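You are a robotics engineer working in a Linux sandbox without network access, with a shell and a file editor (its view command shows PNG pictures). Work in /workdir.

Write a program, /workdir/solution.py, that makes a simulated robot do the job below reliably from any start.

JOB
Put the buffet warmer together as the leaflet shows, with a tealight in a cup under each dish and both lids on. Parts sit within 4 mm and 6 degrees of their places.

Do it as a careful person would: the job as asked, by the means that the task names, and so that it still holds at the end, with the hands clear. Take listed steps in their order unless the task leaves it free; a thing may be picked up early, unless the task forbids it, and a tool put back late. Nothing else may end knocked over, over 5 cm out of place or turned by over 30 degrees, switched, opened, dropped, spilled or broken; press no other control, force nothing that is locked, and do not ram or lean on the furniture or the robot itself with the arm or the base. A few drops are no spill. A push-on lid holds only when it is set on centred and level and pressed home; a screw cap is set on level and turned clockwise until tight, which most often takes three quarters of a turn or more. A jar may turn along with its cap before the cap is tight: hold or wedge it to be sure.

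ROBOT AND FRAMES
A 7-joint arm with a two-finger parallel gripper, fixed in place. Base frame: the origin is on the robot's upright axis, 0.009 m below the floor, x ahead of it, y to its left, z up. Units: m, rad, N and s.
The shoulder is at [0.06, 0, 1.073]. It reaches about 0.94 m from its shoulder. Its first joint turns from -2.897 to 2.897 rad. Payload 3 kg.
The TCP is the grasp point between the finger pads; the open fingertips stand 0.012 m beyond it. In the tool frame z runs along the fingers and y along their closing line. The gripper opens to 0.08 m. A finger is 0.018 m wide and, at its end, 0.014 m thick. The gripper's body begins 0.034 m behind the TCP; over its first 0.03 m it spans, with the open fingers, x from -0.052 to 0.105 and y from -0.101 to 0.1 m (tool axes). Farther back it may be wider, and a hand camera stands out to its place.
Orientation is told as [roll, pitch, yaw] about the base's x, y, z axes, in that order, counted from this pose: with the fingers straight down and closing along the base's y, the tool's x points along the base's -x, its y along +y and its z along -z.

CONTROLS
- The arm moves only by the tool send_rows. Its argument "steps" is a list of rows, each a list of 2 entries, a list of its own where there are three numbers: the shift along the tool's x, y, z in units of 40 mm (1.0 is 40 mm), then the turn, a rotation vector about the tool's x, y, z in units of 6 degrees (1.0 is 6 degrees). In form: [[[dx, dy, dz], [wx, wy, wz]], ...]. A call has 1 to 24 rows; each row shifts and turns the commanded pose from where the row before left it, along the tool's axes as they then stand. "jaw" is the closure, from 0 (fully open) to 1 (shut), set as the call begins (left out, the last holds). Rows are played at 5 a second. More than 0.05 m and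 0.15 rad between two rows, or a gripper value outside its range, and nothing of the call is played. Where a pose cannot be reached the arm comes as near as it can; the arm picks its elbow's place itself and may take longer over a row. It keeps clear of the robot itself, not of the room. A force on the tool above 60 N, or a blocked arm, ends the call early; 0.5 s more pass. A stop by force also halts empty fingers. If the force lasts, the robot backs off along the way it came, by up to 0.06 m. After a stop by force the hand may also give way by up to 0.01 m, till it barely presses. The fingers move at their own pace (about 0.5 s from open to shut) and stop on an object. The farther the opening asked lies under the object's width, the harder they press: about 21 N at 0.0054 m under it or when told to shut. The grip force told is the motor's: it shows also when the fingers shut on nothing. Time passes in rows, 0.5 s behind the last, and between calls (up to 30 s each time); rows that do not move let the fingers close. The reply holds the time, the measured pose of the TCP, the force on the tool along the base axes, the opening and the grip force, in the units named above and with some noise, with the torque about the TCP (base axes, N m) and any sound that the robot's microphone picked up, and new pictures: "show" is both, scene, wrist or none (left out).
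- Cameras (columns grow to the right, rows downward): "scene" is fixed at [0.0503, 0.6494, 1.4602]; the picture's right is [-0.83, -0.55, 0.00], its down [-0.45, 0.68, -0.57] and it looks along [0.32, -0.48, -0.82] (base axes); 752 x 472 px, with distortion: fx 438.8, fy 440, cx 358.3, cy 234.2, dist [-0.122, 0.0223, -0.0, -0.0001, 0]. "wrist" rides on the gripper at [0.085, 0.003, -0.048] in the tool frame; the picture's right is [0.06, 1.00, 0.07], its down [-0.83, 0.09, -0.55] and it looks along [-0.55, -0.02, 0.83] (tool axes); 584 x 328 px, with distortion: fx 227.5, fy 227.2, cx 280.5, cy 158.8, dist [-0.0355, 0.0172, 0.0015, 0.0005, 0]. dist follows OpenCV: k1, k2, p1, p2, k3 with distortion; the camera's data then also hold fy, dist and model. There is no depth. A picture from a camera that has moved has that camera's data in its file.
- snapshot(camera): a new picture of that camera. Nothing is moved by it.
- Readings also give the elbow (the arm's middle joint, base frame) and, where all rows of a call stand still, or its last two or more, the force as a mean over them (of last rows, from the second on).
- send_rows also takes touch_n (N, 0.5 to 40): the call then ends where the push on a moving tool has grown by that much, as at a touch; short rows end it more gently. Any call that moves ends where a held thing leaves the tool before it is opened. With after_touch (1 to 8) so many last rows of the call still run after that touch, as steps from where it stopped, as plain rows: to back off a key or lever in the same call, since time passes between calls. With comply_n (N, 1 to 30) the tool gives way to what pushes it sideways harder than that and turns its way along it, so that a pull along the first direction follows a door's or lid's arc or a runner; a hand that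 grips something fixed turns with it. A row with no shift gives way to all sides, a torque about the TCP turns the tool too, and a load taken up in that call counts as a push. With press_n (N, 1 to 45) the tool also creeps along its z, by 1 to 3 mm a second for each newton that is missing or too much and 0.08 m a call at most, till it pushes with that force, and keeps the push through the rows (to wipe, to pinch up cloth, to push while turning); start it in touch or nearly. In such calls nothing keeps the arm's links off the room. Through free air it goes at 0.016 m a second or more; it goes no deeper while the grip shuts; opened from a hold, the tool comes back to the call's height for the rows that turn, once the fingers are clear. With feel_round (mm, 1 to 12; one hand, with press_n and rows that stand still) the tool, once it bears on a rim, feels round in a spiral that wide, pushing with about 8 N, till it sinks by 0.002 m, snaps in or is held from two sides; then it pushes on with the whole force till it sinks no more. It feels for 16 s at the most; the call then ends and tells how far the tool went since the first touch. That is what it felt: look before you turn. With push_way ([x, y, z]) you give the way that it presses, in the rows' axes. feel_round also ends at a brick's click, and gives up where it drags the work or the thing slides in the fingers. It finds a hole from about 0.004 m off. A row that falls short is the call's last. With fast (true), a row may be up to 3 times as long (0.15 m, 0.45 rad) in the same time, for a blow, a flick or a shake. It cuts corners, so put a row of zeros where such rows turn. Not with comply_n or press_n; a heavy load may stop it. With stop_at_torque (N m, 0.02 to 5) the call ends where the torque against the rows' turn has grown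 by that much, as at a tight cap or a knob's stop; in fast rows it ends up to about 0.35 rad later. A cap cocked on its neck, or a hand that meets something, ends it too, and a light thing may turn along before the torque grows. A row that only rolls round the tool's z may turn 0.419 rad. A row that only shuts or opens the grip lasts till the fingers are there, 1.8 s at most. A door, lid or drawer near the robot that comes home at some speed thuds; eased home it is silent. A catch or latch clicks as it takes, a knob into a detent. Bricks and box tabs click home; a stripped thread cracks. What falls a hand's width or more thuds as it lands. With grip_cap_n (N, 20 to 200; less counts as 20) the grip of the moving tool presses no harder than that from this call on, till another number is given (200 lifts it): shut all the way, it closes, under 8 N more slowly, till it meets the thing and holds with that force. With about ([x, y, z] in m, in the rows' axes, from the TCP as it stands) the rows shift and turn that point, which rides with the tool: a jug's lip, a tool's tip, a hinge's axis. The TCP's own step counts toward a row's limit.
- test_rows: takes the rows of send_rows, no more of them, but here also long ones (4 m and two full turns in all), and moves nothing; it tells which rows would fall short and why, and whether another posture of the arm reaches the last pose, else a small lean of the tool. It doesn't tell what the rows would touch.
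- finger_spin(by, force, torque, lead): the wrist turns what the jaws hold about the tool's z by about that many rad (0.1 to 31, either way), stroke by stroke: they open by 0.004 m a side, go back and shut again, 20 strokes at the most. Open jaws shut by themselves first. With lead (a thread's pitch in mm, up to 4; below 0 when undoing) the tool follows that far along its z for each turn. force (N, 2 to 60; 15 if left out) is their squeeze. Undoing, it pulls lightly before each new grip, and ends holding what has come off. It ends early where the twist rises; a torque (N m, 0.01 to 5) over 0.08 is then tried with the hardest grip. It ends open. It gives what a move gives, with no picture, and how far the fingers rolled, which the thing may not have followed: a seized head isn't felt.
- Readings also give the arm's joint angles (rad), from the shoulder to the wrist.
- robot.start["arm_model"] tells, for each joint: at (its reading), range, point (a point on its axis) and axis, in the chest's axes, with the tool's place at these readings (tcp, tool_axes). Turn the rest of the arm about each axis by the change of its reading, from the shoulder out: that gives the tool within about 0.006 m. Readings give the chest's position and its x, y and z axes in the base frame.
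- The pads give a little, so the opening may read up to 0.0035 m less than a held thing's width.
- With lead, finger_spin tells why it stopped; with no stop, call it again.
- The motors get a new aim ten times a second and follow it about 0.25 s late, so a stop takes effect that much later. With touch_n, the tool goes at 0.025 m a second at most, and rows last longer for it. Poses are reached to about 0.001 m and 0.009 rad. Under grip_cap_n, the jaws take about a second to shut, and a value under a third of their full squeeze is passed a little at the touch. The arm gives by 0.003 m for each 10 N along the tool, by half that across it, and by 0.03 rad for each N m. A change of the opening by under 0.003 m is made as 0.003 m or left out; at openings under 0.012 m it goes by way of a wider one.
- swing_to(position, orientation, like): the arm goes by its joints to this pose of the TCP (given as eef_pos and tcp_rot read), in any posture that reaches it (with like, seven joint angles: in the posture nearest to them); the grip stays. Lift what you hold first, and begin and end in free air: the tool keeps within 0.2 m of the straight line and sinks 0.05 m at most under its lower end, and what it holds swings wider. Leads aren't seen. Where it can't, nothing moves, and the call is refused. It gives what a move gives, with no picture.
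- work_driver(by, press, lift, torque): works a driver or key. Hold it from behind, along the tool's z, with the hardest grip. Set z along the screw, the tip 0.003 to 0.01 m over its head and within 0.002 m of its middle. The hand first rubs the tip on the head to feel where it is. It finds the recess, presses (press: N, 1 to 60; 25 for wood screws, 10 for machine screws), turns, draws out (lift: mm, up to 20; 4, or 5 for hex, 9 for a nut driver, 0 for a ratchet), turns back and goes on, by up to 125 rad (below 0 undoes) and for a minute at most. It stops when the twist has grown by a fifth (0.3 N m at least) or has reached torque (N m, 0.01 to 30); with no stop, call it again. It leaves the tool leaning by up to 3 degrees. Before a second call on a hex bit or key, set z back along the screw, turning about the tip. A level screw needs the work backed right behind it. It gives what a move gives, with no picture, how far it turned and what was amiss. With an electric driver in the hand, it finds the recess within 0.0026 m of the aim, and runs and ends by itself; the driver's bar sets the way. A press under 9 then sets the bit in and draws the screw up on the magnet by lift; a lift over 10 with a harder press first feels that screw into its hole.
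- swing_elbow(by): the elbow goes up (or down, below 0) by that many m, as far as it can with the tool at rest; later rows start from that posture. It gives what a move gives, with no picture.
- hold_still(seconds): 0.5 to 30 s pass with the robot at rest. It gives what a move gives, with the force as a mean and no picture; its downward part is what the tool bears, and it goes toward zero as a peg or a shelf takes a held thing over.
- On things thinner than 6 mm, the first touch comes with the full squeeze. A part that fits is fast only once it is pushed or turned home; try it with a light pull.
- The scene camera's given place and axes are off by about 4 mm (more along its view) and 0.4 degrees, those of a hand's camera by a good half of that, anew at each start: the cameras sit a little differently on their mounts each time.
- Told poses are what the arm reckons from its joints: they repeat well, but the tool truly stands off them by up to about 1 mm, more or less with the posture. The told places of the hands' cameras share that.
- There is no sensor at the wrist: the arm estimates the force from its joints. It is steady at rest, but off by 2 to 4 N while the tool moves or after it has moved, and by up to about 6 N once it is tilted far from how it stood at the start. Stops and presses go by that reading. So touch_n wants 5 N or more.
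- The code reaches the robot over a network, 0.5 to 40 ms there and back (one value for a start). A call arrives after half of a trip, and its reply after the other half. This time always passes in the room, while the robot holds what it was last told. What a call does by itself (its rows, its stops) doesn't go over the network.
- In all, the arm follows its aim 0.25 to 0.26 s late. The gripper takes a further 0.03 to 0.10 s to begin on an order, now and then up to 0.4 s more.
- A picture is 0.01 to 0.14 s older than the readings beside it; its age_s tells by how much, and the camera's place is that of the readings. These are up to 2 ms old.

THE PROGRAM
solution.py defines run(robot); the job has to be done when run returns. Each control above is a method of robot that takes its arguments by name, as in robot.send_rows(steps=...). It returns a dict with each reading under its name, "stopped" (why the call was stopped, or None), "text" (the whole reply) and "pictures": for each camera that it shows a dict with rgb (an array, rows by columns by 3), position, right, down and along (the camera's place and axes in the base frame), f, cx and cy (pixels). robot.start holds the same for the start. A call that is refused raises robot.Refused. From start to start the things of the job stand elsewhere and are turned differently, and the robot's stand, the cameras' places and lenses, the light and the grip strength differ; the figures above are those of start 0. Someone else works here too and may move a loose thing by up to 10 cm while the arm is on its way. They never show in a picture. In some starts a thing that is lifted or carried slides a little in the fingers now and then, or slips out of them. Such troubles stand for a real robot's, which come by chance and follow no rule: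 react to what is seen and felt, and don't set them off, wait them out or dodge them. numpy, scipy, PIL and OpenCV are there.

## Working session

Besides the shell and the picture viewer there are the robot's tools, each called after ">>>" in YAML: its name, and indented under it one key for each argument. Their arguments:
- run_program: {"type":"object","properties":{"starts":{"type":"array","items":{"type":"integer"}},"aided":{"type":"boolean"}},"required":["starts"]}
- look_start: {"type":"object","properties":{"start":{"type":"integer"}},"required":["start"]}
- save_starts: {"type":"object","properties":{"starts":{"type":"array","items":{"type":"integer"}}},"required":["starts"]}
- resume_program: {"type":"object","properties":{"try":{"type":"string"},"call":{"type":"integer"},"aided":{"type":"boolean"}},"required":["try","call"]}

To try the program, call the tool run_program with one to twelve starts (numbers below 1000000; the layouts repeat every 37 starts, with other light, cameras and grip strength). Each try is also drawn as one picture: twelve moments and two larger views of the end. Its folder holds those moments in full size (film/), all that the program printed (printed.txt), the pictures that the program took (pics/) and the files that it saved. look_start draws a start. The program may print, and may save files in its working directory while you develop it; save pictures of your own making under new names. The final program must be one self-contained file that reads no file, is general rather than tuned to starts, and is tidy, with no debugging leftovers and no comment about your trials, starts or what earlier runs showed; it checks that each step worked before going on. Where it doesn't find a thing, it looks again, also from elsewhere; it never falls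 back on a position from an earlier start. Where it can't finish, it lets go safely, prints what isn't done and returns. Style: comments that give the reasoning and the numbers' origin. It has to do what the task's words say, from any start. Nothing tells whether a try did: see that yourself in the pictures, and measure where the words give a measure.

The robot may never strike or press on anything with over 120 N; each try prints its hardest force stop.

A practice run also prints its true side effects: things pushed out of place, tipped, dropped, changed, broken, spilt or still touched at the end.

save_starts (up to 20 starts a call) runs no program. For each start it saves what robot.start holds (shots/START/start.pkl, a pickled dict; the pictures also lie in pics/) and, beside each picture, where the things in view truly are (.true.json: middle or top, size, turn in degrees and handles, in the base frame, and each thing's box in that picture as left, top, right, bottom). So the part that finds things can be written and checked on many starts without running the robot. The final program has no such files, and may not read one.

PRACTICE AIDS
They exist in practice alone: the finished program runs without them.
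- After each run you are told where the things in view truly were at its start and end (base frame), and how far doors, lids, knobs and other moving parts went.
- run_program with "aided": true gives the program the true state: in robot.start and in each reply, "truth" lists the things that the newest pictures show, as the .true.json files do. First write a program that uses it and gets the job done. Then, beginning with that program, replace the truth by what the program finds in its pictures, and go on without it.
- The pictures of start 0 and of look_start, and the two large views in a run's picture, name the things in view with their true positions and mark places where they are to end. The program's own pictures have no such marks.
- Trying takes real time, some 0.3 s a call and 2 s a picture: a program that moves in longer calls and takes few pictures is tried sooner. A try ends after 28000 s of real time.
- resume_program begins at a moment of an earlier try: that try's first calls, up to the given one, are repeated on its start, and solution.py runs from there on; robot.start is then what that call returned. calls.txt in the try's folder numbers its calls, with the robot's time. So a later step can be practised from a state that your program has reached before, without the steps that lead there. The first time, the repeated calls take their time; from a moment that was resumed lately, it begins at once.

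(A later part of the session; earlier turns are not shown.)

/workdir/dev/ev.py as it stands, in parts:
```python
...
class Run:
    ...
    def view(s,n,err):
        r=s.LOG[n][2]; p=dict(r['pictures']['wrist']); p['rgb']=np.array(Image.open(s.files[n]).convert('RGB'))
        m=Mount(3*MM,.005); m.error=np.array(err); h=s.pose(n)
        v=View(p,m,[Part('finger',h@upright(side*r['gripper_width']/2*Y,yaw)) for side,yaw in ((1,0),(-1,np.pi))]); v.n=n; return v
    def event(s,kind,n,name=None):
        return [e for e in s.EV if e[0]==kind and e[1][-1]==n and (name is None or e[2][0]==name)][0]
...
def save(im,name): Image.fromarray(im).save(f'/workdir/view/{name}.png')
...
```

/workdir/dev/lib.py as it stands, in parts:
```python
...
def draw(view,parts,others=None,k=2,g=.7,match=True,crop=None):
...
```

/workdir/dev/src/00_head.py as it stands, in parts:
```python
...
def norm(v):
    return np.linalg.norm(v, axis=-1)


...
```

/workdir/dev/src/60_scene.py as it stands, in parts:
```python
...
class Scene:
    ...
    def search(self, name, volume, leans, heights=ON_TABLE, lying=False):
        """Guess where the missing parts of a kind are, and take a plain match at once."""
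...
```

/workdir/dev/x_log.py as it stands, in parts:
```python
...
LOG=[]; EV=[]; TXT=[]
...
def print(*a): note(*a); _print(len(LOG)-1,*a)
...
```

View /workdir/runs/020_start42/film.png

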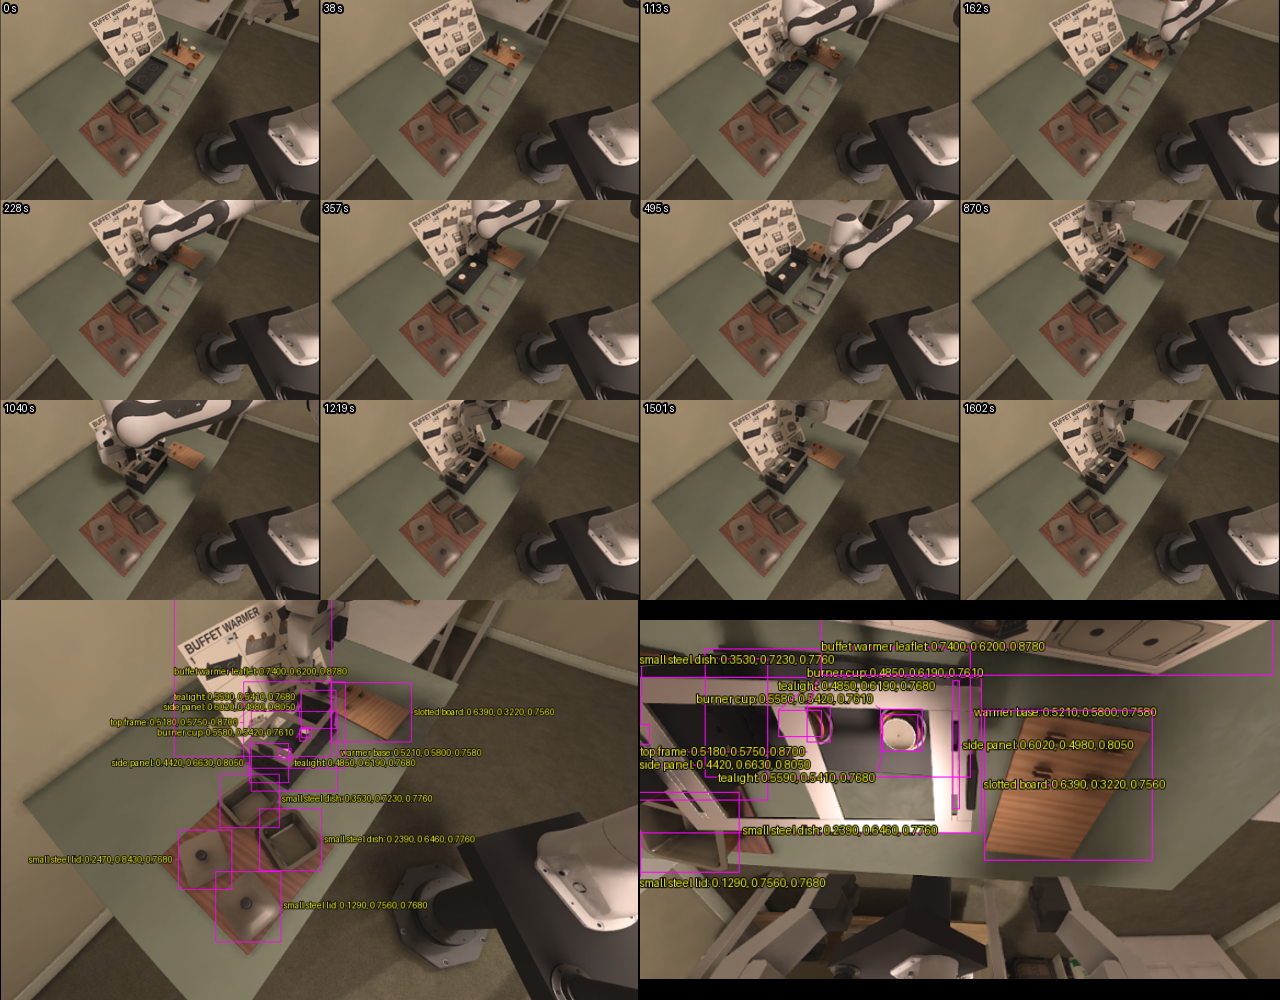

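View /workdir/runs/020_start55/film.png

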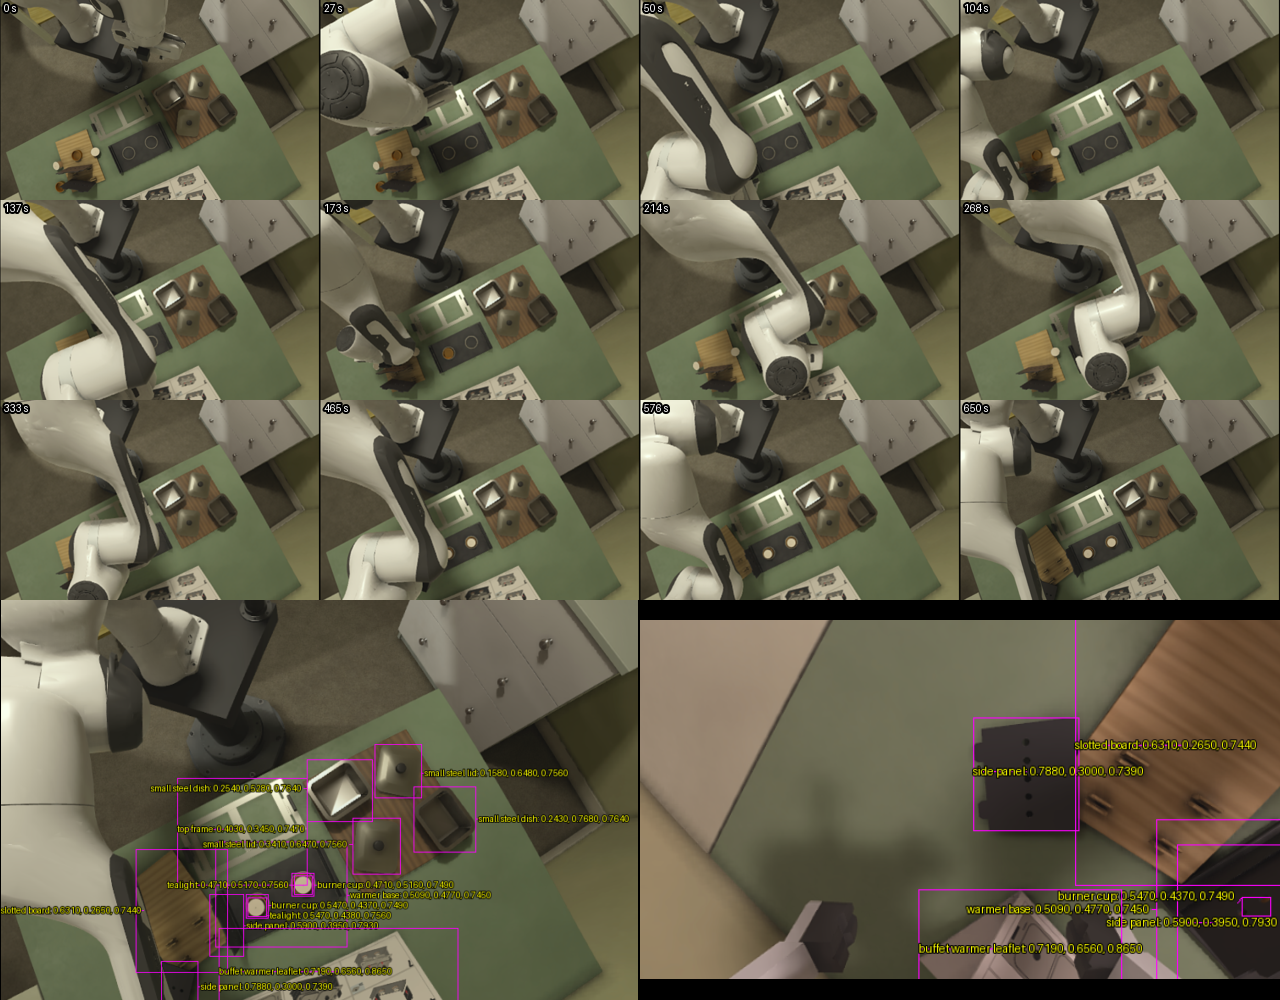

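```bash
cd /workdir/dev; cat lib.py; python3 - <<'E'
from ev import *
R=Run('020_start55')
for n in list(range(240,312)):
    l=R.LOG[n]; r=l[2]
    print(n,l[0],len(l[1].get('steps',[])),{k:v for k,v in l[1].items() if k!='steps'},np.round(r['eef_pos'],3),np.round(r['tcp_rot'],2),np.round(r['joint angles'],2),(r['stopped'] or '')[:50])
print(R.LOG[300][2]['text'])
E
```

```text
import glob,types,sys,os
S=types.ModuleType('S'); sys.modules['S']=S
D=os.path.dirname(os.path.abspath(__file__))
for f in sorted(glob.glob(D+'/src/*.py')): exec(compile(open(f).read(),f,'exec'),S.__dict__)
from S import *
from vis import tile,gam,rect,tool
import pickle,json
def draw(view,parts,others=None,k=2,g=.7,match=True,crop=None):
    im=cv2.resize(gam(view.rgb,g),None,fx=k,fy=k,interpolation=cv2.INTER_CUBIC)
    P=[]
    for s in sight(parts,[view],parts if others is None else others):
        px=view.project(s.points()); s.match(2.5); P.append(px)
        for p,m,u in zip(px,s.miss,s.sure):
            col=(0,255,0) if abs(m)<.4 and u>.3 else (255,255,0) if abs(m)<.9 and u>.3 else (255,0,0) if u>.3 else (0,100,255)
            cv2.circle(im,tuple(np.round(((p+.5)*k-.5)*16).astype(int)),14,col,-1,cv2.LINE_AA,4)
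    if crop and P:
        c=(np.vstack(P).mean(0)*k).astype(int); x=np.clip(c[0]-crop[0]//2,0,im.shape[1]-crop[0]); y=np.clip(c[1]-crop[1]//2,0,im.shape[0]-crop[1]); im=im[y:y+crop[1],x:x+crop[0]]
    return im
NAMES={'warmer base':'base','top frame':'frame','side panel':'panel','burner cup':'cup','tealight':'tealight','small steel dish':'dish','small steel lid':'lid'}
def truth_parts(T):
    sc=[t['size'][0]/.28 for t in T if t['name']=='top frame'][0]
    return [Part(NAMES[t['name']],upright([*t['centre'][:2],t['foot_top_z'][0]],np.radians(t['yaw'])),sc) for t in T if t['name'] in NAMES]
def truth_of(s):
    T=json.load(open(f'{D}/../shots/{s}/pics/000_scene.true.json'))['things']
    for t in json.load(open(f'{D}/../shots/{s}/pics/000_wrist.true.json'))['things']:
        if not any(t['centre']==u['centre'] for u in T): T.append(t)
    return T
np.set_printoptions(suppress=True,linewidth=200,precision=4)
def tilted(T,P):
    B=[t for t in T if t['name']=='slotted board']
    for t,p in zip([t for t in T if t['name'] in NAMES],P):
        if t['tilt']>8 and p.name in('cup','tealight'):
            c=np.mean([q.pose.p for q in P if q.name=='panel'],0); b=[q for q in P if q.name=='base'][0]
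            d=b.pose.R[:,0]*np.sign((p.pose.p-c)@b.pose.R[:,0]); R=turn(np.cross(Z,d)*np.radians(t['tilt']))
            p.pose=Pose(t['centre']-R@Z*t['size'][2]/2,R)
    return P
240 send_rows 2 {'show': 'wrist'} [0.787 0.294 0.893] [ 0.   -0.    1.27] [ 0.66  1.07 -0.52  0.96  0.49  1.22 -1.06] 
241 send_rows 13 {} [0.795 0.298 0.893] [0.   0.   2.66] [ 0.55  1.09 -0.33  0.85  0.31  1.24 -2.38] 
242 send_rows 2 {'show': 'wrist'} [0.795 0.298 0.893] [0.   0.   2.66] [ 0.55  1.09 -0.33  0.85  0.31  1.24 -2.37] 
243 send_rows 3 {'jaw': 0.5655589639756948} [0.795 0.298 0.893] [0.   0.   2.66] [ 0.55  1.09 -0.33  0.85  0.31  1.24 -2.37] 
244 send_rows 8 {} [0.838 0.273 0.893] [ 0.14  0.52 -2.98] [ 0.67  0.95 -0.42  1.34  0.09  0.45 -2.85] 
245 send_rows 4 {'touch_n': 8} [0.838 0.273 0.801] [ 0.15  0.52 -2.99] [ 0.63  1.13 -0.39  1.25  0.07  0.36 -2.78] 
246 send_rows 2 {'show': 'wrist'} [0.838 0.273 0.802] [ 0.15  0.52 -2.99] [ 0.63  1.13 -0.39  1.25  0.07  0.36 -2.78] 
247 send_rows 2 {'touch_n': 8} [0.839 0.275 0.783] [ 0.15  0.52 -2.98] [ 0.62  1.18 -0.38  1.21  0.06  0.35 -2.77] 
248 send_rows 2 {} [0.837 0.276 0.783] [ 0.15  0.52 -2.98] [ 0.63  1.17 -0.38  1.22  0.06  0.35 -2.77] 
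249 send_rows 2 {} [0.839 0.275 0.783] [ 0.15  0.52 -2.98] [ 0.62  1.17 -0.38  1.21  0.06  0.35 -2.77] 
250 send_rows 2 {} [0.838 0.275 0.783] [ 0.15  0.52 -2.98] [ 0.62  1.17 -0.38  1.22  0.06  0.35 -2.77] 
251 send_rows 2 {} [0.838 0.276 0.783] [ 0.15  0.52 -2.98] [ 0.62  1.17 -0.38  1.21  0.06  0.35 -2.77] 
252 send_rows 2 {} [0.837 0.275 0.783] [ 0.15  0.52 -2.98] [ 0.62  1.17 -0.38  1.22  0.06  0.35 -2.77] 
253 send_rows 10 {'touch_n': 6} [0.839 0.272 0.757] [ 0.14  0.52 -2.98] [ 0.61  1.24 -0.38  1.16  0.1   0.33 -2.79] 
254 send_rows 6 {'jaw': 1.0, 'grip_cap_n': 60} [0.839 0.272 0.757] [ 0.14  0.52 -2.98] [ 0.61  1.24 -0.38  1.16  0.1   0.33 -2.79] 
255 send_rows 6 {} [0.839 0.272 0.783] [ 0.14  0.52 -2.98] [ 0.62  1.17 -0.38  1.22  0.09  0.35 -2.79] 
256 send_rows 2 {'show': 'wrist'} [0.839 0.272 0.783] [ 0.14  0.52 -2.98] [ 0.62  1.17 -0.38  1.21  0.09  0.35 -2.79] 
257 send_rows 4 {} [0.839 0.273 0.841] [ 0.14  0.52 -2.98] [ 0.63  1.04 -0.38  1.29  0.06  0.39 -2.8 ] 
258 send_rows 24 {} [0.671 0.26  0.841] [0.01 0.65 1.16] [ 1.01  1.23 -0.9   1.08  0.39  1.6  -0.9 ] 
259 send_rows 3 {} [0.658 0.259 0.841] [0.   0.66 0.98] [ 0.98  1.23 -0.89  1.06  0.44  1.69 -0.75] 
260 send_rows 2 {'touch_n': 8} [0.657 0.259 0.812] [-0.    0.66  0.98] [ 0.96  1.27 -0.86  1.04  0.44  1.66 -0.73] 
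261 send_rows 2 {'show': 'wrist'} [0.657 0.259 0.812] [-0.    0.66  0.98] [ 0.96  1.27 -0.86  1.04  0.44  1.66 -0.73] 
262 send_rows 3 {} [0.656 0.259 0.845] [-0.01  0.66  0.98] [ 0.98  1.21 -0.87  1.06  0.41  1.69 -0.74] 
263 send_rows 24 {} [0.826 0.271 0.845] [0.12 0.49 3.11] [ 0.74  1.04 -0.52  1.31  0.16  0.49 -2.66] 
264 send_rows 3 {} [0.84  0.272 0.845] [ 0.13  0.48 -3.  ] [ 0.65  1.05 -0.41  1.26  0.14  0.46 -2.86] 
265 send_rows 3 {'touch_n': 8} [0.839 0.273 0.801] [ 0.14  0.47 -3.  ] [ 0.62  1.14 -0.39  1.21  0.13  0.43 -2.83] 
266 send_rows 2 {'touch_n': 8} [0.838 0.272 0.779] [ 0.14  0.48 -2.98] [ 0.62  1.18 -0.38  1.18  0.12  0.4  -2.82] 
267 send_rows 2 {} [0.839 0.272 0.781] [ 0.14  0.48 -2.98] [ 0.62  1.18 -0.38  1.18  0.12  0.4  -2.82] 
268 send_rows 16 {'touch_n': 6} [0.839 0.273 0.759] [ 0.14  0.48 -2.98] [ 0.61  1.24 -0.38  1.13  0.11  0.39 -2.8 ] 
269 send_rows 4 {'jaw': 0.6199999999999999} [0.839 0.273 0.759] [ 0.14  0.48 -2.98] [ 0.61  1.24 -0.38  1.13  0.11  0.39 -2.8 ] 
270 send_rows 6 {} [0.839 0.273 0.799] [ 0.14  0.48 -2.98] [ 0.63  1.15 -0.4   1.21  0.13  0.42 -2.84] 
271 send_rows 12 {} [0.839 0.273 0.963] [ 0.14  0.48 -2.98] [ 0.67  0.85 -0.43  1.29  0.08  0.61 -2.88] 
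272 send_rows 3 {'jaw': 0.0} [0.839 0.273 0.963] [ 0.14  0.48 -2.98] [ 0.67  0.85 -0.43  1.29  0.08  0.61 -2.88] 
273 send_rows 24 {} [0.684 0.264 0.967] [0.04 0.13 0.42] [ 1.04  0.77 -0.88  1.47  0.61  1.33 -0.35] 
274 send_rows 10 {} [0.626 0.26  0.969] [ 0.    0.   -0.65] [ 1.43  0.7  -1.17  1.86  0.73  1.1   0.63] 
275 send_rows 2 {'show': 'wrist'} [0.626 0.26  0.969] [ 0.    0.   -0.65] [ 1.43  0.7  -1.17  1.86  0.73  1.1   0.62] 
276 send_rows 14 {} [0.632 0.204 0.968] [0.   0.   0.85] [ 1.23  0.48 -0.98  1.94  0.48  0.98 -0.82] 
277 send_rows 2 {'show': 'wrist'} [0.632 0.204 0.968] [0.   0.   0.85] [ 1.23  0.48 -0.98  1.94  0.48  0.98 -0.82] 
278 send_rows 14 {} [0.69  0.206 0.968] [-0.    0.    2.36] [ 0.86  0.53 -0.64  1.71  0.36  1.01 -2.26] 
279 send_rows 2 {'show': 'wrist'} [0.69  0.206 0.968] [-0.    0.    2.35] [ 0.86  0.53 -0.64  1.71  0.36  1.01 -2.26] 
280 send_rows 12 {} [0.698 0.254 0.968] [-0.    0.   -2.71] [ 0.73  0.56 -0.42  1.6   0.26  1.04 -3.35] 
281 send_rows 2 {'show': 'wrist'} [0.698 0.254 0.969] [-0.    0.   -2.71] [ 0.73  0.56 -0.42  1.6   0.26  1.04 -3.34] 
282 send_rows 3 {'jaw': 0.0} [0.698 0.254 0.969] [-0.    0.   -2.71] [ 0.73  0.56 -0.42  1.6   0.26  1.04 -3.34] 
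283 send_rows 12 {} [0.792 0.295 0.892] [ 0.   -0.    2.28] [ 0.63  1.1  -0.51  0.88  0.48  1.26 -2.05] 
284 send_rows 2 {'show': 'wrist'} [0.792 0.296 0.892] [ 0.   -0.    2.28] [ 0.63  1.1  -0.51  0.88  0.48  1.25 -2.05] 
285 send_rows 12 {} [0.794 0.304 0.893] [ 0.   0.  -2.7] [ 0.56  1.09 -0.34  0.84  0.32  1.24 -3.3 ] 
286 send_rows 2 {'show': 'wrist'} [0.794 0.304 0.893] [ 0.   0.  -2.7] [ 0.56  1.1  -0.34  0.84  0.32  1.24 -3.3 ] 
287 send_rows 3 {'jaw': 0.5655589639756948} [0.794 0.304 0.893] [ 0.   0.  -2.7] [ 0.56  1.1  -0.34  0.84  0.32  1.24 -3.3 ] 
288 send_rows 8 {} [0.832 0.336 0.893] [-0.06  0.63 -3.1 ] [ 0.8   1.02 -0.5   1.31  0.44  0.31 -2.93] 
289 send_rows 4 {'touch_n': 8} [0.832 0.335 0.783] [-0.06  0.63 -3.11] [ 0.74  1.25 -0.46  1.16  0.46  0.22 -2.89] 
290 send_rows 2 {'show': 'wrist'} [0.832 0.335 0.783] [-0.06  0.63 -3.11] [ 0.74  1.25 -0.46  1.16  0.46  0.22 -2.89] 
291 send_rows 2 {'touch_n': 8} [0.832 0.336 0.764] [-0.04  0.62 -3.1 ] [ 0.74  1.31 -0.46  1.11  0.44  0.23 -2.87] 
292 send_rows 2 {} [0.832 0.334 0.763] [-0.04  0.62 -3.1 ] [ 0.74  1.31 -0.46  1.11  0.44  0.23 -2.87] 
293 send_rows 2 {} [0.833 0.335 0.764] [-0.04  0.62 -3.1 ] [ 0.74  1.31 -0.46  1.12  0.44  0.23 -2.87] 
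294 send_rows 2 {} [0.832 0.335 0.763] [-0.04  0.62 -3.1 ] [ 0.74  1.31 -0.46  1.11  0.44  0.23 -2.87] 
295 send_rows 2 {} [0.832 0.335 0.763] [-0.04  0.62 -3.1 ] [ 0.74  1.31 -0.46  1.11  0.44  0.23 -2.87] 
296 send_rows 6 {'touch_n': 6} [0.838 0.337 0.765] [-0.06  0.65 -3.11] [ 0.72  1.33 -0.46  1.08  0.44  0.22 -2.86] 
297 send_rows 15 {} [0.836 0.339 0.948] [-0.04  0.63 -3.1 ] [ 0.83  0.96 -0.56  1.29  0.42  0.41 -2.92] 
298 send_rows 3 {'jaw': 0.0} [0.836 0.339 0.948] [-0.04  0.63 -3.1 ] [ 0.83  0.96 -0.56  1.29  0.42  0.41 -2.92] 
299 send_rows 24 {} [0.821 0.338 0.951] [-0.03  0.5   2.26] [ 0.75  1.32 -0.87  0.51  0.35  1.31 -1.82] 
300 send_rows 15 {} [0.821 0.337 0.952] [-0.05  0.5   2.23] [ 0.69  1.36 -0.84  0.38  0.34  1.36 -1.77] 
301 send_rows 2 {} [0.82  0.337 0.963] [-0.05  0.5   2.22] [ 0.72  1.32 -0.84  0.46  0.33  1.34 -1.78] 
302 send_rows 3 {'jaw': 0.0} [0.82  0.337 0.963] [-0.05  0.5   2.22] [ 0.72  1.32 -0.84  0.46  0.33  1.34 -1.78] 
303 send_rows 24 {} [0.82  0.337 0.963] [-0.05  0.5   2.22] [ 0.71  1.33 -0.84  0.42  0.34  1.36 -1.78] 
304 send_rows 7 {} [0.818 0.336 0.962] [-0.07  0.48  2.15] [ 0.72  1.32 -0.84  0.45  0.35  1.36 -1.72] 
305 send_rows 2 {} [0.818 0.335 0.963] [-0.07  0.48  2.15] [ 0.72  1.32 -0.84  0.46  0.34  1.36 -1.72] 
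306 send_rows 3 {'jaw': 0.0} [0.818 0.335 0.963] [-0.07  0.48  2.15] [ 0.72  1.32 -0.84  0.46  0.34  1.36 -1.72] 
307 send_rows 24 {} [0.818 0.335 0.963] [-0.07  0.48  2.15] [ 0.72  1.32 -0.84  0.46  0.34  1.36 -1.72] 
308 send_rows 2 {} [0.818 0.335 0.963] [-0.07  0.48  2.15] [ 0.72  1.32 -0.84  0.46  0.34  1.36 -1.72] 
309 send_rows 3 {'jaw': 0.0} [0.818 0.335 0.963] [-0.07  0.48  2.15] [ 0.72  1.32 -0.84  0.46  0.34  1.36 -1.72] 
310 send_rows 24 {} [0.818 0.335 0.963] [-0.07  0.48  2.15] [ 0.71  1.32 -0.84  0.43  0.35  1.38 -1.71] 
311 send_rows 6 {} [0.817 0.334 0.963] [-0.1   0.47  2.08] [ 0.72  1.31 -0.82  0.47  0.33  1.37 -1.66] 
clock: 597.1
eef_pos: [0.8208, 0.3371, 0.9525]
tcp_rot: [-0.046, 0.497, 2.234]
contact_force: [-0.4, 1.1, -1.1]
wrist_torque: [-0.11, 0.1, 0.01]
gripper_width: 0.0796
grasp_force: 0.2
joint angles: [0.691, 1.361, -0.841, 0.38, 0.34, 1.363, -1.772]
elbow: [0.3461, 0.157, 1.0849]
out of reach, approached as far as the arm can: row 1 (row 1: the arm is stretched; short by 0.001 m and 0.087 rad)
joints allow a turn about the tool's z of: [3.84, -1.92]
chest position: [0.0001, -0.0, 1.0731]
chest axes: [[1.0, 0.0, 0.0], [0.0, 1.0, 0.0001], [0.0, -0.0001, 1.0]]
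hardest press of base, trunk or arm so far: 36 N
```

```bash
cd /workdir/dev; python3 - <<'E'
from ev import *
import re
for d in sorted(glob.glob('/workdir/runs/*/log.pkl')):
    try: L=pickle.load(open(d,'rb'))
    except Exception as e: continue
    LOG=L[0] if isinstance(L,tuple) else L
    last=None
    for n,l in enumerate(LOG):
        try: t=l[2]['text']
        except Exception: continue
        m=re.search(r'hardest press[^\n]*',t)
        if m and m.group(0)!=last:
            last=m.group(0); print(d.split('/')[-2],n,last,l[2]['eef_pos'],l[2]['tcp_rot'],l[2]['joint angles'])
R=Run('020_start55')
for n in (289,291,292,296,297,299): print(n,R.LOG[n][2]['text'],'\n')
print(R.LOG[0][2]['arm_model'])
E
cat ../runs/020_start55/printed.txt | tail -5
```

```text
020_start55 296 hardest press of base, trunk or arm so far: 36 N [0.8378, 0.3366, 0.7651] [-0.059, 0.648, -3.112] [0.723, 1.33, -0.457, 1.075, 0.438, 0.215, -2.859]
289 clock: 580.8
eef_pos: [0.8321, 0.3348, 0.7828]
tcp_rot: [-0.058, 0.63, -3.112]
contact_force: [-0.1, 1.1, -0.7]
wrist_torque: [-0.27, 0.06, -0.16]
gripper_width: 0.0352
grasp_force: 0.0
joint angles: [0.744, 1.255, -0.456, 1.161, 0.459, 0.22, -2.894]
elbow: [0.323, 0.192, 1.1]
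joints allow a turn about the tool's z of: [5.236, -1.396]
chest position: [-0.0001, -0.0, 1.0729]
chest axes: [[1.0, 0.0, 0.0], [0.0, 1.0, 0.0], [0.0, 0.0, 1.0]] 

291 clock: 583.3
eef_pos: [0.8321, 0.3356, 0.764]
tcp_rot: [-0.044, 0.623, -3.103]
contact_force: [-0.2, 1.4, -0.4]
wrist_torque: [-0.12, 0.14, 0.05]
gripper_width: 0.0352
grasp_force: 0.1
joint angles: [0.737, 1.307, -0.461, 1.114, 0.443, 0.229, -2.868]
elbow: [0.3249, 0.191, 1.0844]
joints allow a turn about the tool's z of: [5.236, -1.396]
chest position: [-0.0001, -0.0, 1.0729]
chest axes: [[1.0, 0.0, 0.0], [0.0, 1.0, 0.0], [0.0, 0.0, 1.0]] 

292 clock: 584.2
eef_pos: [0.8323, 0.3345, 0.7629]
tcp_rot: [-0.044, 0.623, -3.103]
contact_force: [-0.2, 2.3, -0.3]
wrist_torque: [-0.24, 0.13, -0.01]
gripper_width: 0.0352
grasp_force: 0.0
joint angles: [0.735, 1.309, -0.459, 1.112, 0.443, 0.227, -2.869]
elbow: [0.325, 0.1901, 1.0841]
joints allow a turn about the tool's z of: [5.236, -1.396]
chest position: [-0.0001, -0.0, 1.0729]
chest axes: [[1.0, 0.0, 0.0], [0.0, 1.0, 0.0], [0.0, 0.0, 1.0]] 

296 clock: 588.6
eef_pos: [0.8378, 0.3366, 0.7651]
tcp_rot: [-0.059, 0.648, -3.112]
contact_force: [-0.4, 1.7, -0.2]
wrist_torque: [-0.07, 0.02, -0.04]
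gripper_width: 0.0352
grasp_force: 0.1
joint angles: [0.723, 1.33, -0.457, 1.075, 0.438, 0.215, -2.859]
elbow: [0.328, 0.1871, 1.0761]
joints allow a turn about the tool's z of: [5.236, -1.396]
the forearm leant on something, up to 43 N
chest position: [-0.0009, -0.0009, 1.0729]
chest axes: [[1.0, 0.0, 0.0008], [0.0, 1.0, 0.0008], [-0.0008, -0.0008, 1.0]]
hardest press of base, trunk or arm so far: 36 N 

297 clock: 592.2
eef_pos: [0.8355, 0.3387, 0.9482]
tcp_rot: [-0.044, 0.63, -3.098]
contact_force: [-0.6, 1.2, -0.4]
wrist_torque: [-0.01, 0.04, -0.06]
gripper_width: 0.0352
grasp_force: 0.0
joint angles: [0.829, 0.958, -0.56, 1.293, 0.417, 0.408, -2.916]
elbow: [0.2939, 0.1911, 1.198]
joints allow a turn about the tool's z of: [5.236, -1.396]
the forearm leant on something, up to 36 N
chest position: [0.0001, 0.0001, 1.0731]
chest axes: [[1.0, 0.0, 0.0], [0.0, 1.0, 0.0], [0.0, 0.0, 1.0]]
hardest press of base, trunk or arm so far: 36 N 

299 clock: 596.2
eef_pos: [0.8211, 0.3384, 0.951]
tcp_rot: [-0.033, 0.503, 2.265]
contact_force: [-0.1, 1.1, -1.7]
wrist_torque: [-0.1, 0.21, 0.02]
gripper_width: 0.0796
grasp_force: 0.0
joint angles: [0.75, 1.323, -0.866, 0.506, 0.353, 1.306, -1.815]
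elbow: [0.3361, 0.1721, 1.099]
out of reach, approached as far as the arm can: row 9 (row 9: the arm is stretched; short by 0.001 m and 0.122 rad)
joints allow a turn about the tool's z of: [3.84, -1.92]
chest position: [0.0001, 0.0001, 1.0731]
chest axes: [[1.0, -0.0001, 0.0], [0.0001, 1.0, 0.0], [0.0, 0.0, 1.0]]
hardest press of base, trunk or arm so far: 36 N 

{'at': [1.28055, -0.19932, 0.01012, 2.58029, 0.00279, 0.76044, 1.28805], 'range': [[-2.86234, 2.86234], [-1.72788, 1.72788], [-2.86234, 2.86234], [0.10472, 3.03687], [-2.86234, 2.86234], [-0.57596, 3.12414], [-3.64774, 2.07694]], 'point': [[0.06, 0.0, 0.0], [0.06, 0.0, 0.0], [0.0421, -0.0599, 0.3097], [0.0644, 0.0178, 0.3261], [0.1546, 0.3295, 0.1048], [0.1546, 0.3295, 0.1048], [0.1792, 0.414, -0.0022]], 'axis': [[0.0, 0.0, 1.0], [-0.9582, 0.2861, 0.0], [-0.0566, -0.1897, 0.9802], [-0.961, 0.2766, -0.002], [0.1921, 0.662, -0.7244], [-0.9604, 0.2786, 0.0], [0.0001, 0.0001, -1.0]], 'slides': [False, False, False, False, False, False, False], 'tcp': [0.1792, 0.414, -0.1022], 'tool_axes': [[-1.0, -0.0004, -0.0001], [-0.0004, 1.0, 0.0001], [0.0001, 0.0001, -1.0]]}
347 Setback: the hand's aim is out of reach.
351 Setback: the hand's aim is out of reach.
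354 Setback: the hand's aim is out of reach.
354 Stopped, because there were too many setbacks. Not done: 1 x panel, 1 x frame, 2 x dish, 2 x lid.
357 c 0,-0,z18 0,-0,z18|t -0,0,z25 -0,0,z25|p -2,1,z63t2 204,78,z7t94|f 21,-168,z16|d -339,11,z33 -159,-148,z33|l -184,-3,z25 -312,-134,z25
```

```bash
cd /workdir; python3 - <<'E'
import glob,re,numpy as np
for f in sorted(glob.glob('runs/0*/notes.txt')):
    L=open(f).read().split('\n')
    for i,l in enumerate(L):
        m=re.search(r'in hand (\w+) (\S+) \[([^\]]*)\]',l)
        if m:
            try: d=np.array([float(x) for x in m.group(3).split(',')])
            except: continue
            if np.linalg.norm(d)>4.5: print(f.split('/')[1],l[:110],'||',L[i+1][:70])
        if 'slipped' in l: print(f.split('/')[1],'SLIP',[x for x in L[:i] if 'PICK' in x][-1][:22],l[:5], L[i-1][:40], L[i-1][-60:])
E
awk '$1<=60' runs/020_start53/notes.txt | cut -c1-200 | head; awk '$1>=232 && $1<=285' runs/020_start49/notes.txt | cut -c1-200;  awk '$1>=425 && $1<=500' runs/020_start49/notes.txt | cut -c1-200
```

```text
011_start9 SLIP 176 PICK panel cost 0. 189 S 188   held 0.0029 58.5 [ 0.775  0.904 -0 0029 58.5 [ 0.775  0.904 -0.49   1.435  0.483  0.923  0.967]
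012_start10 106   in hand tealight 0.93 [0.1, -0.3, 4.7] [ 0.  -0.3  0. ] foot [-0.0, -0.3, 4.7] 0.0336 err [-1.3, 1.6, 0. || 106 track cup 1 0.94 [-0.7, -0.6, -0.0] err [-1.3, 2.3, -0.4] tilt 0.6
012_start10 177   in hand panel 0.76 [-1.6, 0.8, 21.7] [ 0.1 -0.9  0.1] foot [-2.7, 0.7, 21.7] 0.002 err [-1.8, 2.6, 2.1]  || 177 Setback: the panel has slid too far to be carried.
012_start10 427   in hand lid 0.75 [0.0, 0.1, 5.3] [-0.3 -0.1 -0.3] foot [-0.0, 0.2, 5.3] 0.02 err [-1.2, 1.6, -0.2] tilt  || 427 track frame 1 0.90 [0.3, 0.0, -0.0] err [-1.2, 1.1, 0.2] tilt 0.1/
012_start17 SLIP  23 PICK cup cost 0.01  36 S  36    send_rows stopped in row 2: the h anded pose is  [0.4602, 0.526, 0.8434] [-0.4, -0.5, 1.0] 0.0
012_start17 SLIP  88 PICK tealight cost  98 S  98    send_rows stopped in row 6: the h nded pose is  [0.7096, 0.1626, 0.9013] [-0.3, 0.4, -0.4] 0.0
012_start17 419   in hand lid 0.76 [0.8, 0.1, 7.4] [-0.1 -0.3  1.1] foot [0.6, 0.2, 7.4] 0.0203 err [0.2, 0.8, 0.1] tilt 0 || 419 track frame 1 0.94 [0.3, 0.2, -0.0] err [-0.9, 0.5, 0.3] tilt 0.1/
012_start19 SLIP 130 PICK tealight cost 143 S 143    send_rows stopped in row 10: the  anded pose is [0.6513, 0.3079, 0.8118] [-0.1, 0.1, -0.5] 0.0
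012_start5 SLIP  23 PICK cup cost 0.01  33 S  33    send_rows stopped in row 3: the h anded pose is  [0.5963, 0.2512, 0.8345] [1.9, -0.1, 0.1] 0.0
012_start5 SLIP 101 PICK cup cost 0.02 111 S 111    send_rows stopped in row 6: the h anded pose is  [0.5967, 0.2522, 0.7917] [1.3, 0.4, -1.0] 0.0
012_start5 219   in hand tealight 0.83 [-0.4, -0.3, 5.7] [ 0.1 -0.3  0. ] foot [-0.5, -0.3, 5.7] 0.0343 err [-0.6, -0.6,  || 219 track cup 1 0.94 [0.4, 0.2, 0.0] err [-0.6, -0.3, -0.8] tilt 1.0/0
014_start11 SLIP 192 PICK panel cost 0. 204 S 204    send_rows stopped in row 6: the h anded pose is  [0.6206, 0.3614, 0.9571] [0.3, -0.6, 1.1] 0.0
014_start19 SLIP 104 PICK tealight cost 116 S 116    send_rows stopped in row 9: the h nded pose is  [0.6686, 0.2478, 0.8959] [-1.4, 0.0, -0.7] 0.0
014_start19 257   in hand panel 0.76 [0.9, 0.3, 24.2] [-0.  -0.1  0. ] foot [0.8, 0.3, 24.2] 0.002 err [0.2, -0.7, 0.6] ti || 257 Setback: the panel has slid too far to be carried.
014_start3 253   in hand panel 0.66 [-0.5, -0.4, 6.0] [-0.1 -0.6 -0. ] foot [-1.4, -0.3, 6.0] 0.0029 err [0.9, -0.1, -5.7 || 253 track base 1 0.90 [-0.1, 0.3, -0.0] err [-0.2, 0.2, 0.7] tilt 0.0/
014_start6 SLIP 454 PICK lid cost 0.06 470 S 470    send_rows stopped in row 12: the  mmanded pose is [0.2811, 0.5405, 0.927] [-1.4, 0.4, 0.0] 0.0
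017_start11 SLIP  59 PICK panel cost 1.  70 S  70    send_rows stopped in row 4: the h nded pose is  [0.6022, 0.2625, 0.8812] [-0.5, -1.8, 2.8] 0.0
020_start15 SLIP  29 PICK cup cost 0.04  41 S  41    send_rows stopped in row 7: the h anded pose is  [0.537, 0.2774, 0.7976] [1.1, -0.9, -3.1] 0.0
020_start37 118   in hand tealight 0.88 [1.2, -0.0, 8.3] [ 0.  -0.5 -0. ] foot [1.0, -0.0, 8.3] 0.036 err [-0.4, 0.3, 0.9] || 118 track cup 1 0.78 [-0.9, -0.1, -0.0] err [-0.2, -0.6, 1.2] tilt 0.3
020_start37 SLIP 331 PICK dish cost 0.1 341 S 341    send_rows stopped in row 6: the h nded pose is  [0.4994, 0.6009, 0.9629] [-0.8, 0.6, -0.5] 0.0
020_start42 SLIP 264 PICK frame cost 0. 276 S 276    send_rows stopped in row 9: the h anded pose is  [0.6103, 0.4881, 0.8991] [-0.5, 0.5, 0.8] 0.0
020_start49 114   in hand tealight 0.88 [0.5, -0.2, 5.2] [ 0.  -0.4 -0. ] foot [0.4, -0.2, 5.2] 0.036 err [0.6, 0.3, 1.2]  || 114 track cup 1 0.85 [-0.2, -0.0, -0.0] err [0.1, 0.0, 1.9] tilt 0.4/0
020_start49 244   in hand panel 0.74 [-1.2, 0.1, 12.0] [ 0.6 -0.2  0. ] foot [-1.4, -0.8, 12.0] 0.0027 err [-0.6, -0.7, 0. || 244 Setback: the panel has slid too far to be carried.
020_start49 439   in hand lid 0.76 [0.3, 0.2, 4.8] [-0.8  0.1  0.1] foot [0.3, 0.6, 4.8] 0.0221 err [0.1, -0.2, 0.2] tilt  || 439 track frame 1 0.96 [-0.3, 0.2, -0.0] err [0.0, -0.2, 1.1] tilt 0.1
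020_start53 SLIP  86 PICK cup cost 0.11 102 S 102    send_rows stopped in row 5: the h anded pose is  [0.6016, 0.3909, 0.8101] [0.3, 2.0, -1.4] 0.0
020_start53 SLIP 378 PICK dish cost 0.4 393 S 393    send_rows stopped in row 6: the h manded pose is  [0.404, 0.7016, 0.9373] [0.2, 0.0, -0.6] 0.0
020_start55 SLIP  30 PICK cup cost 0.26  46 S  46    send_rows stopped in row 16: the  anded pose is [0.5496, 0.4384, 0.8851] [0.2, -0.3, -0.4] 0.0
020_start55 190   in hand panel 0.76 [0.2, -0.1, 12.5] [-0.   0.1  0. ] foot [0.4, -0.1, 12.5] 0.0023 err [0.1, -0.4, -0.3 || 190 Setback: the panel has slid too far to be carried.
 23 Setback: the hand's aim is out of reach.
 46 survey [-0.7, 0.8, -3.2, -1.9, -3.4, -0.3] scale 0.9641 table 0.7422 []
 51 track cup 2 0.87 [0.0, -0.0, -0.0] err [0.1, -0.3, -0.3] tilt 0.1/0
 51 PICK cup cost 0.06 [0.0, 0.0, 14.4] lean [0. 0. 0.] q [ 0.24  0.82  0.    1.71 -0.    0.62  0.98] ('base', 0)
 55 track cup 1 0.94 [0.0, 0.4, 0.0] err [0.2, 0.1, -0.3] tilt 0.1/0
 58   held 0.0454 40.3 [ 0.653  0.895 -0.459  1.679  0.564  0.703  0.637]
 60   in hand cup 0.98 [0.2, 0.1, 0.1] [ 0.  -0.2  0. ] foot [0.2, 0.1, 0.1] 0.0454 err [-0.0, -0.4, -0.8] tilt 0.3/0 before err [0.0, -0.6, -0.6] tilt 0.1/0
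234 track panel 1 0.66 [-0.4, 0.2, -0.0] err [0.2, -0.4, 1.6] tilt 0.0/0
242   held 0.0031 21.5 [ 0.827  0.852 -0.497  1.51   0.473  0.906  1.051]
244   in hand panel 0.74 [-1.2, 0.1, 12.0] [ 0.6 -0.2  0. ] foot [-1.4, -0.8, 12.0] 0.0027 err [-0.6, -0.7, 0.6] tilt 0.9/0 before err [-1.2, 0.4, 12.5] tilt 0.2/0
244 Setback: the panel has slid too far to be carried.
250    send_rows stopped in row 16: the force on the tool changed by as much as was ask [0.7015, 0.298, 0.8503] [-0.2, -2.0, 0.6] 0.0027
251   down True [-0.6, 0.4, 0.0] [ 0.3 -2.7  0.6]
255 STOCK
263 stock: missing [] [] 1s
268 track panel 2 0.89 [0.0, 0.0, -0.0] err [-0.2, 0.3, 1.0] tilt 0.1/0
268 PICK panel cost 1.01 [-9.9, 0.0, 93.1] lean [0. 0. 0.] q [ 0.42  0.76  0.    1.52 -0.    0.86  1.3 ] ('base', 0)
272 track panel 1 0.71 [-0.3, 0.3, 0.0] err [-0.5, 0.6, 1.0] tilt 0.1/0
275   held 0.0027 20.9 [ 0.85   0.853 -0.552  1.496  0.515  0.939  1.019]
277   in hand panel 0.66 [-0.7, 0.1, 0.6] [ 0.1 -0.1  0. ] foot [-0.8, -0.0, 0.6] 0.0027 err [0.9, -0.6, 0.0] tilt 0.1/0 before err [0.5, -0.0, 0.6] tilt 0.1/0
281   in hand panel 0.78 [0.3, -0.3, -0.3] [-0.1  0.2  0. ] foot [0.5, -0.1, -0.3] 0.0027 err [0.6, 0.2, 0.1] tilt 0.4/0 before err [0.7, 0.6, -0.2] tilt 0.3/0
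281 track base 1 0.95 [0.0, -0.1, -0.0] err [0.3, -0.3, 0.8] tilt 0.1/0
426 track lid 2 0.92 [-0.0, -0.0, 0.0] err [0.3, 0.5, 0.8] tilt 0.3/0
426 PICK lid cost 0.02 [0.0, 0.0, 29.8] lean [0. 0. 0.] q [ 1.43  0.77  0.    1.68 -0.01  0.69 -0.4 ] ('dish', 0)
430 track lid 1 0.89 [-0.1, 0.0, -0.0] err [0.2, 0.5, 0.8] tilt 0.3/0
433   held 0.0228 21.2 [ 1.351  0.775  0.087  1.684 -0.101  0.689 -0.354]
435   in hand lid 0.86 [-0.2, 0.3, 0.2] [-0.  -0.3  0.4] foot [-0.4, 0.3, 0.2] 0.0228 err [0.2, 0.3, 1.0] tilt 0.1/0 before err [0.5, 0.1, 1.3] tilt 0.4/0
439   in hand lid 0.76 [0.3, 0.2, 4.8] [-0.8  0.1  0.1] foot [0.3, 0.6, 4.8] 0.0221 err [0.1, -0.2, 0.2] tilt 1.0/1 before err [0.6, -0.4, 5.0] tilt 0.3/1
439 track frame 1 0.96 [-0.3, 0.2, -0.0] err [0.0, -0.2, 1.1] tilt 0.1/0
439 track dish 1 0.88 [0.1, -0.8, -0.0] err [0.3, -0.3, 1.8] tilt 0.3/0
446   down True [-0.4, -0.2, -0.5] [ 0.1 -1.  -0.6]
453 track lid 2 0.77 [0.0, 0.1, -0.0] err [0.2, -0.2, 1.1] tilt 2.7/0
453   seat lid [0.2, -0.6, 0.5] tilt 2.7 yaw -0.5
453 Setback: the lid does not yet sit right.
455 STOCK
464 stock: missing [] [] 1s
469 track lid 2 0.87 [0.0, -0.0, -0.0] err [0.1, -0.5, 0.8] tilt 0.3/0
469   seat lid [0.4, -0.7, 0.1] tilt 0.3 yaw 0.0
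475 track lid 2 0.88 [-0.0, 0.0, -0.0] err [0.6, -0.2, 0.7] tilt 0.1/0
475 PICK lid cost 0.22 [0.0, 0.0, 30.5] lean [-0. -5. -0.] q [ 1.34  1.17  0.    0.96 -0.01  0.92  0.12] ('dish', 0)
479 track lid 1 0.91 [-0.1, -0.0, -0.1] err [0.5, -0.2, 0.7] tilt 0.1/0
487   held 0.0228 21.2 [ 1.342  1.159 -0.012  0.979  0.     0.911  0.115]
489   in hand lid 0.86 [-0.3, 0.2, -0.0] [-0.1 -0.1  0.1] foot [-0.3, 0.2, -0.0] 0.0228 err [0.1, 0.3, 0.5] tilt 0.2/0 before err [0.2, -0.0, 0.4] tilt 0.1/0
493   in hand lid 0.77 [0.2, -0.1, 0.1] [-0.2  0.1 -0. ] foot [0.3, 0.0, 0.1] 0.0228 err [0.2, 0.3, 0.7] tilt 0.3/0 before err [0.3, 0.5, 0.9] tilt 0.2/0
493 track frame 1 0.95 [-0.1, -0.4, -0.0] err [0.3, -1.1, 1.1] tilt 0.1/0
493 track dish 1 0.92 [0.0, 0.6, -0.0] err [0.2, -0.2, 1.4] tilt 0.3/0
500   down True [-0.8, 0.5, -0.1] [ 0.7 -0.7 -1.1]
```

```bash
cd /workdir/dev; python3 - <<'E'
from ev import *
R=Run('020_start53')
for n in list(range(17,30)):
    l=R.LOG[n]; r=l[2]
    print(n,l[0],len(l[1].get('steps',[])),{k:v for k,v in l[1].items() if k!='steps'},np.round(r['eef_pos'],3),np.round(r['tcp_rot'],2),np.round(r['joint angles'],2),(r['stopped'] or '')[:50],[x for x in r['text'].split('\n') if 'reach' in x])
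R=Run('020_start55')
for n in list(range(186,198)):
    l=R.LOG[n]; r=l[2]
    print(n,l[0],len(l[1].get('steps',[])),{k:v for k,v in l[1].items() if k!='steps'},np.round(r['eef_pos'],4),np.round(r['tcp_rot'],3),r['contact_force'],r['gripper_width'],(r['stopped'] or '')[:50])
import re
cnt={}
for d in sorted(glob.glob('/workdir/runs/0[12]*/log.pkl')):
    LOG=pickle.load(open(d,'rb'))[0]
    for n,l in enumerate(LOG):
        for x in l[2]['text'].split('\n'):
            k=re.sub(r'-?[\d.]+','#',x)[:90]; cnt.setdefault(k,[]).append((d.split('/')[-2],n))
for k,v in cnt.items():
    if len(v)<3000: print(len(v),k,v[-1])
e=R.event('hand',190)
ims=[draw(R.view(n,e[5]),[],[],k=1.2) for n in (179,181,185,190)]
save(np.vstack([np.hstack(ims[i:i+2]) for i in range(0,len(ims),2)]),'ev')
E
```

```text
17 send_rows 14 {} [0.81  0.208 1.019] [ 0.   -0.    2.22] [ 0.22  0.9   0.1   0.83 -0.08  1.42 -1.92]  []
18 send_rows 2 {'show': 'wrist'} [0.81  0.208 1.019] [ 0.   -0.    2.22] [ 0.22  0.9   0.1   0.83 -0.08  1.42 -1.92]  []
19 send_rows 13 {} [0.789 0.268 0.989] [ 0.    0.   -2.73] [ 0.19  0.9   0.31  0.93 -0.25  1.34 -3.11]  []
20 send_rows 2 {'show': 'wrist'} [0.789 0.268 0.989] [ 0.    0.   -2.73] [ 0.19  0.9   0.31  0.93 -0.25  1.34 -3.11]  []
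21 send_rows 9 {} [0.64  0.54  0.959] [-0.   -0.   -2.56] [ 0.6   1.04  0.34  0.76 -0.29  1.38 -2.89]  []
22 send_rows 2 {'show': 'wrist'} [0.64  0.54  0.959] [-0.   -0.   -2.56] [ 0.6   1.04  0.34  0.76 -0.29  1.37 -2.88]  []
23 send_rows 14 {} [0.652 0.517 0.96 ] [-0.   -0.1  -3.14] [ 0.64  1.18  0.22  0.48 -0.14  1.56 -2.41]  ['out of reach, approached as far as the arm can: row 6 (row 6: the arm is stretched; short by 0.005 m and 0.122 rad)']
24 send_rows 12 {} [0.312 0.743 0.989] [ 0.    0.   -2.16] [ 1.03  0.98  0.45  0.82 -0.38  1.4  -2.76]  []
25 send_rows 2 {'show': 'wrist'} [0.312 0.743 0.989] [ 0.    0.   -2.16] [ 1.03  0.98  0.45  0.82 -0.38  1.4  -2.76]  []
26 send_rows 24 {} [0.298 0.694 1.018] [0.   0.   1.24] [ 1.21  0.65  0.04  1.26 -0.03  1.24  0.01]  []
27 send_rows 2 {} [0.298 0.693 1.018] [0.   0.   1.13] [ 1.22  0.65  0.03  1.26 -0.02  1.24  0.12]  []
28 send_rows 2 {'show': 'wrist'} [0.298 0.693 1.018] [0.   0.   1.13] [ 1.22  0.65  0.03  1.26 -0.02  1.24  0.12]  []
29 send_rows 14 {} [0.295 0.742 1.02 ] [ 0.   -0.   -0.38] [ 1.35  0.9  -0.17  0.84  0.13  1.41  1.6 ]  []
186 send_rows 2 {'touch_n': 8} [0.7338 0.2877 0.8614] [-0.005  0.007  1.793] [0.9, 0.0, 0.0] 0.0162 
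187 send_rows 14 {'touch_n': 6} [0.7339 0.2877 0.8251] [-0.004 -0.002  1.792] [0.9, 0.3, -0.1] 0.0162 
188 send_rows 6 {'jaw': 1.0, 'grip_cap_n': 60} [0.7339 0.2879 0.8255] [ 0.    -0.002  1.792] [0.3, -0.7, -0.1] 0.0029 
189 send_rows 6 {} [0.734  0.2877 0.8505] [ 0.    -0.002  1.792] [2.0, 0.8, -1.5] 0.0023 
190 send_rows 2 {'show': 'wrist'} [0.734  0.2877 0.8504] [ 0.    -0.002  1.792] [2.0, 0.8, -1.5] 0.0023 
191 send_rows 6 {} [0.7337 0.2882 0.8803] [ 0.002 -0.002  1.792] [0.9, 0.4, -1.9] 0.0023 
192 send_rows 2 {'touch_n': 8} [0.734  0.2879 0.859 ] [ 0.002 -0.002  1.792] [0.3, 0.0, -1.2] 0.0023 
193 send_rows 16 {'touch_n': 6} [0.7341 0.2877 0.8381] [ 0.002 -0.011  1.792] [1.3, 0.1, -0.7] 0.0023 
194 send_rows 4 {'jaw': 0.84625} [0.7337 0.2889 0.8382] [ 0.002 -0.011  1.792] [0.9, 0.2, 0.2] 0.0123 
195 send_rows 6 {} [0.7335 0.2889 0.8779] [ 0.002 -0.011  1.792] [0.8, 0.0, -0.9] 0.0123 
196 send_rows 7 {} [0.7333 0.289  0.9637] [ 0.002 -0.011  1.792] [0.9, 0.6, 0.1] 0.0123 
197 send_rows 3 {'jaw': 0.0} [0.7333 0.2889 0.9636] [ 0.002 -0.011  1.792] [1.0, 0.5, 0.2] 0.08 
22 out of reach, approached as far as the arm can: row # (row #: the arm is stretched; short  ('020_start55', 354)
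59 stopped in row #: the force on the tool changed by as much as was asked; the commanded pos ('020_start54', 252)
6 heard: thud ('020_start55', 46)
16 stopped in row #: the held thing left the tool; the commanded pose is now the measured one ('020_start55', 46)
2 the forearm leant on something, up to # N ('020_start55', 297)
62 hardest press of base, trunk or arm so far: # N ('020_start55', 357)
```

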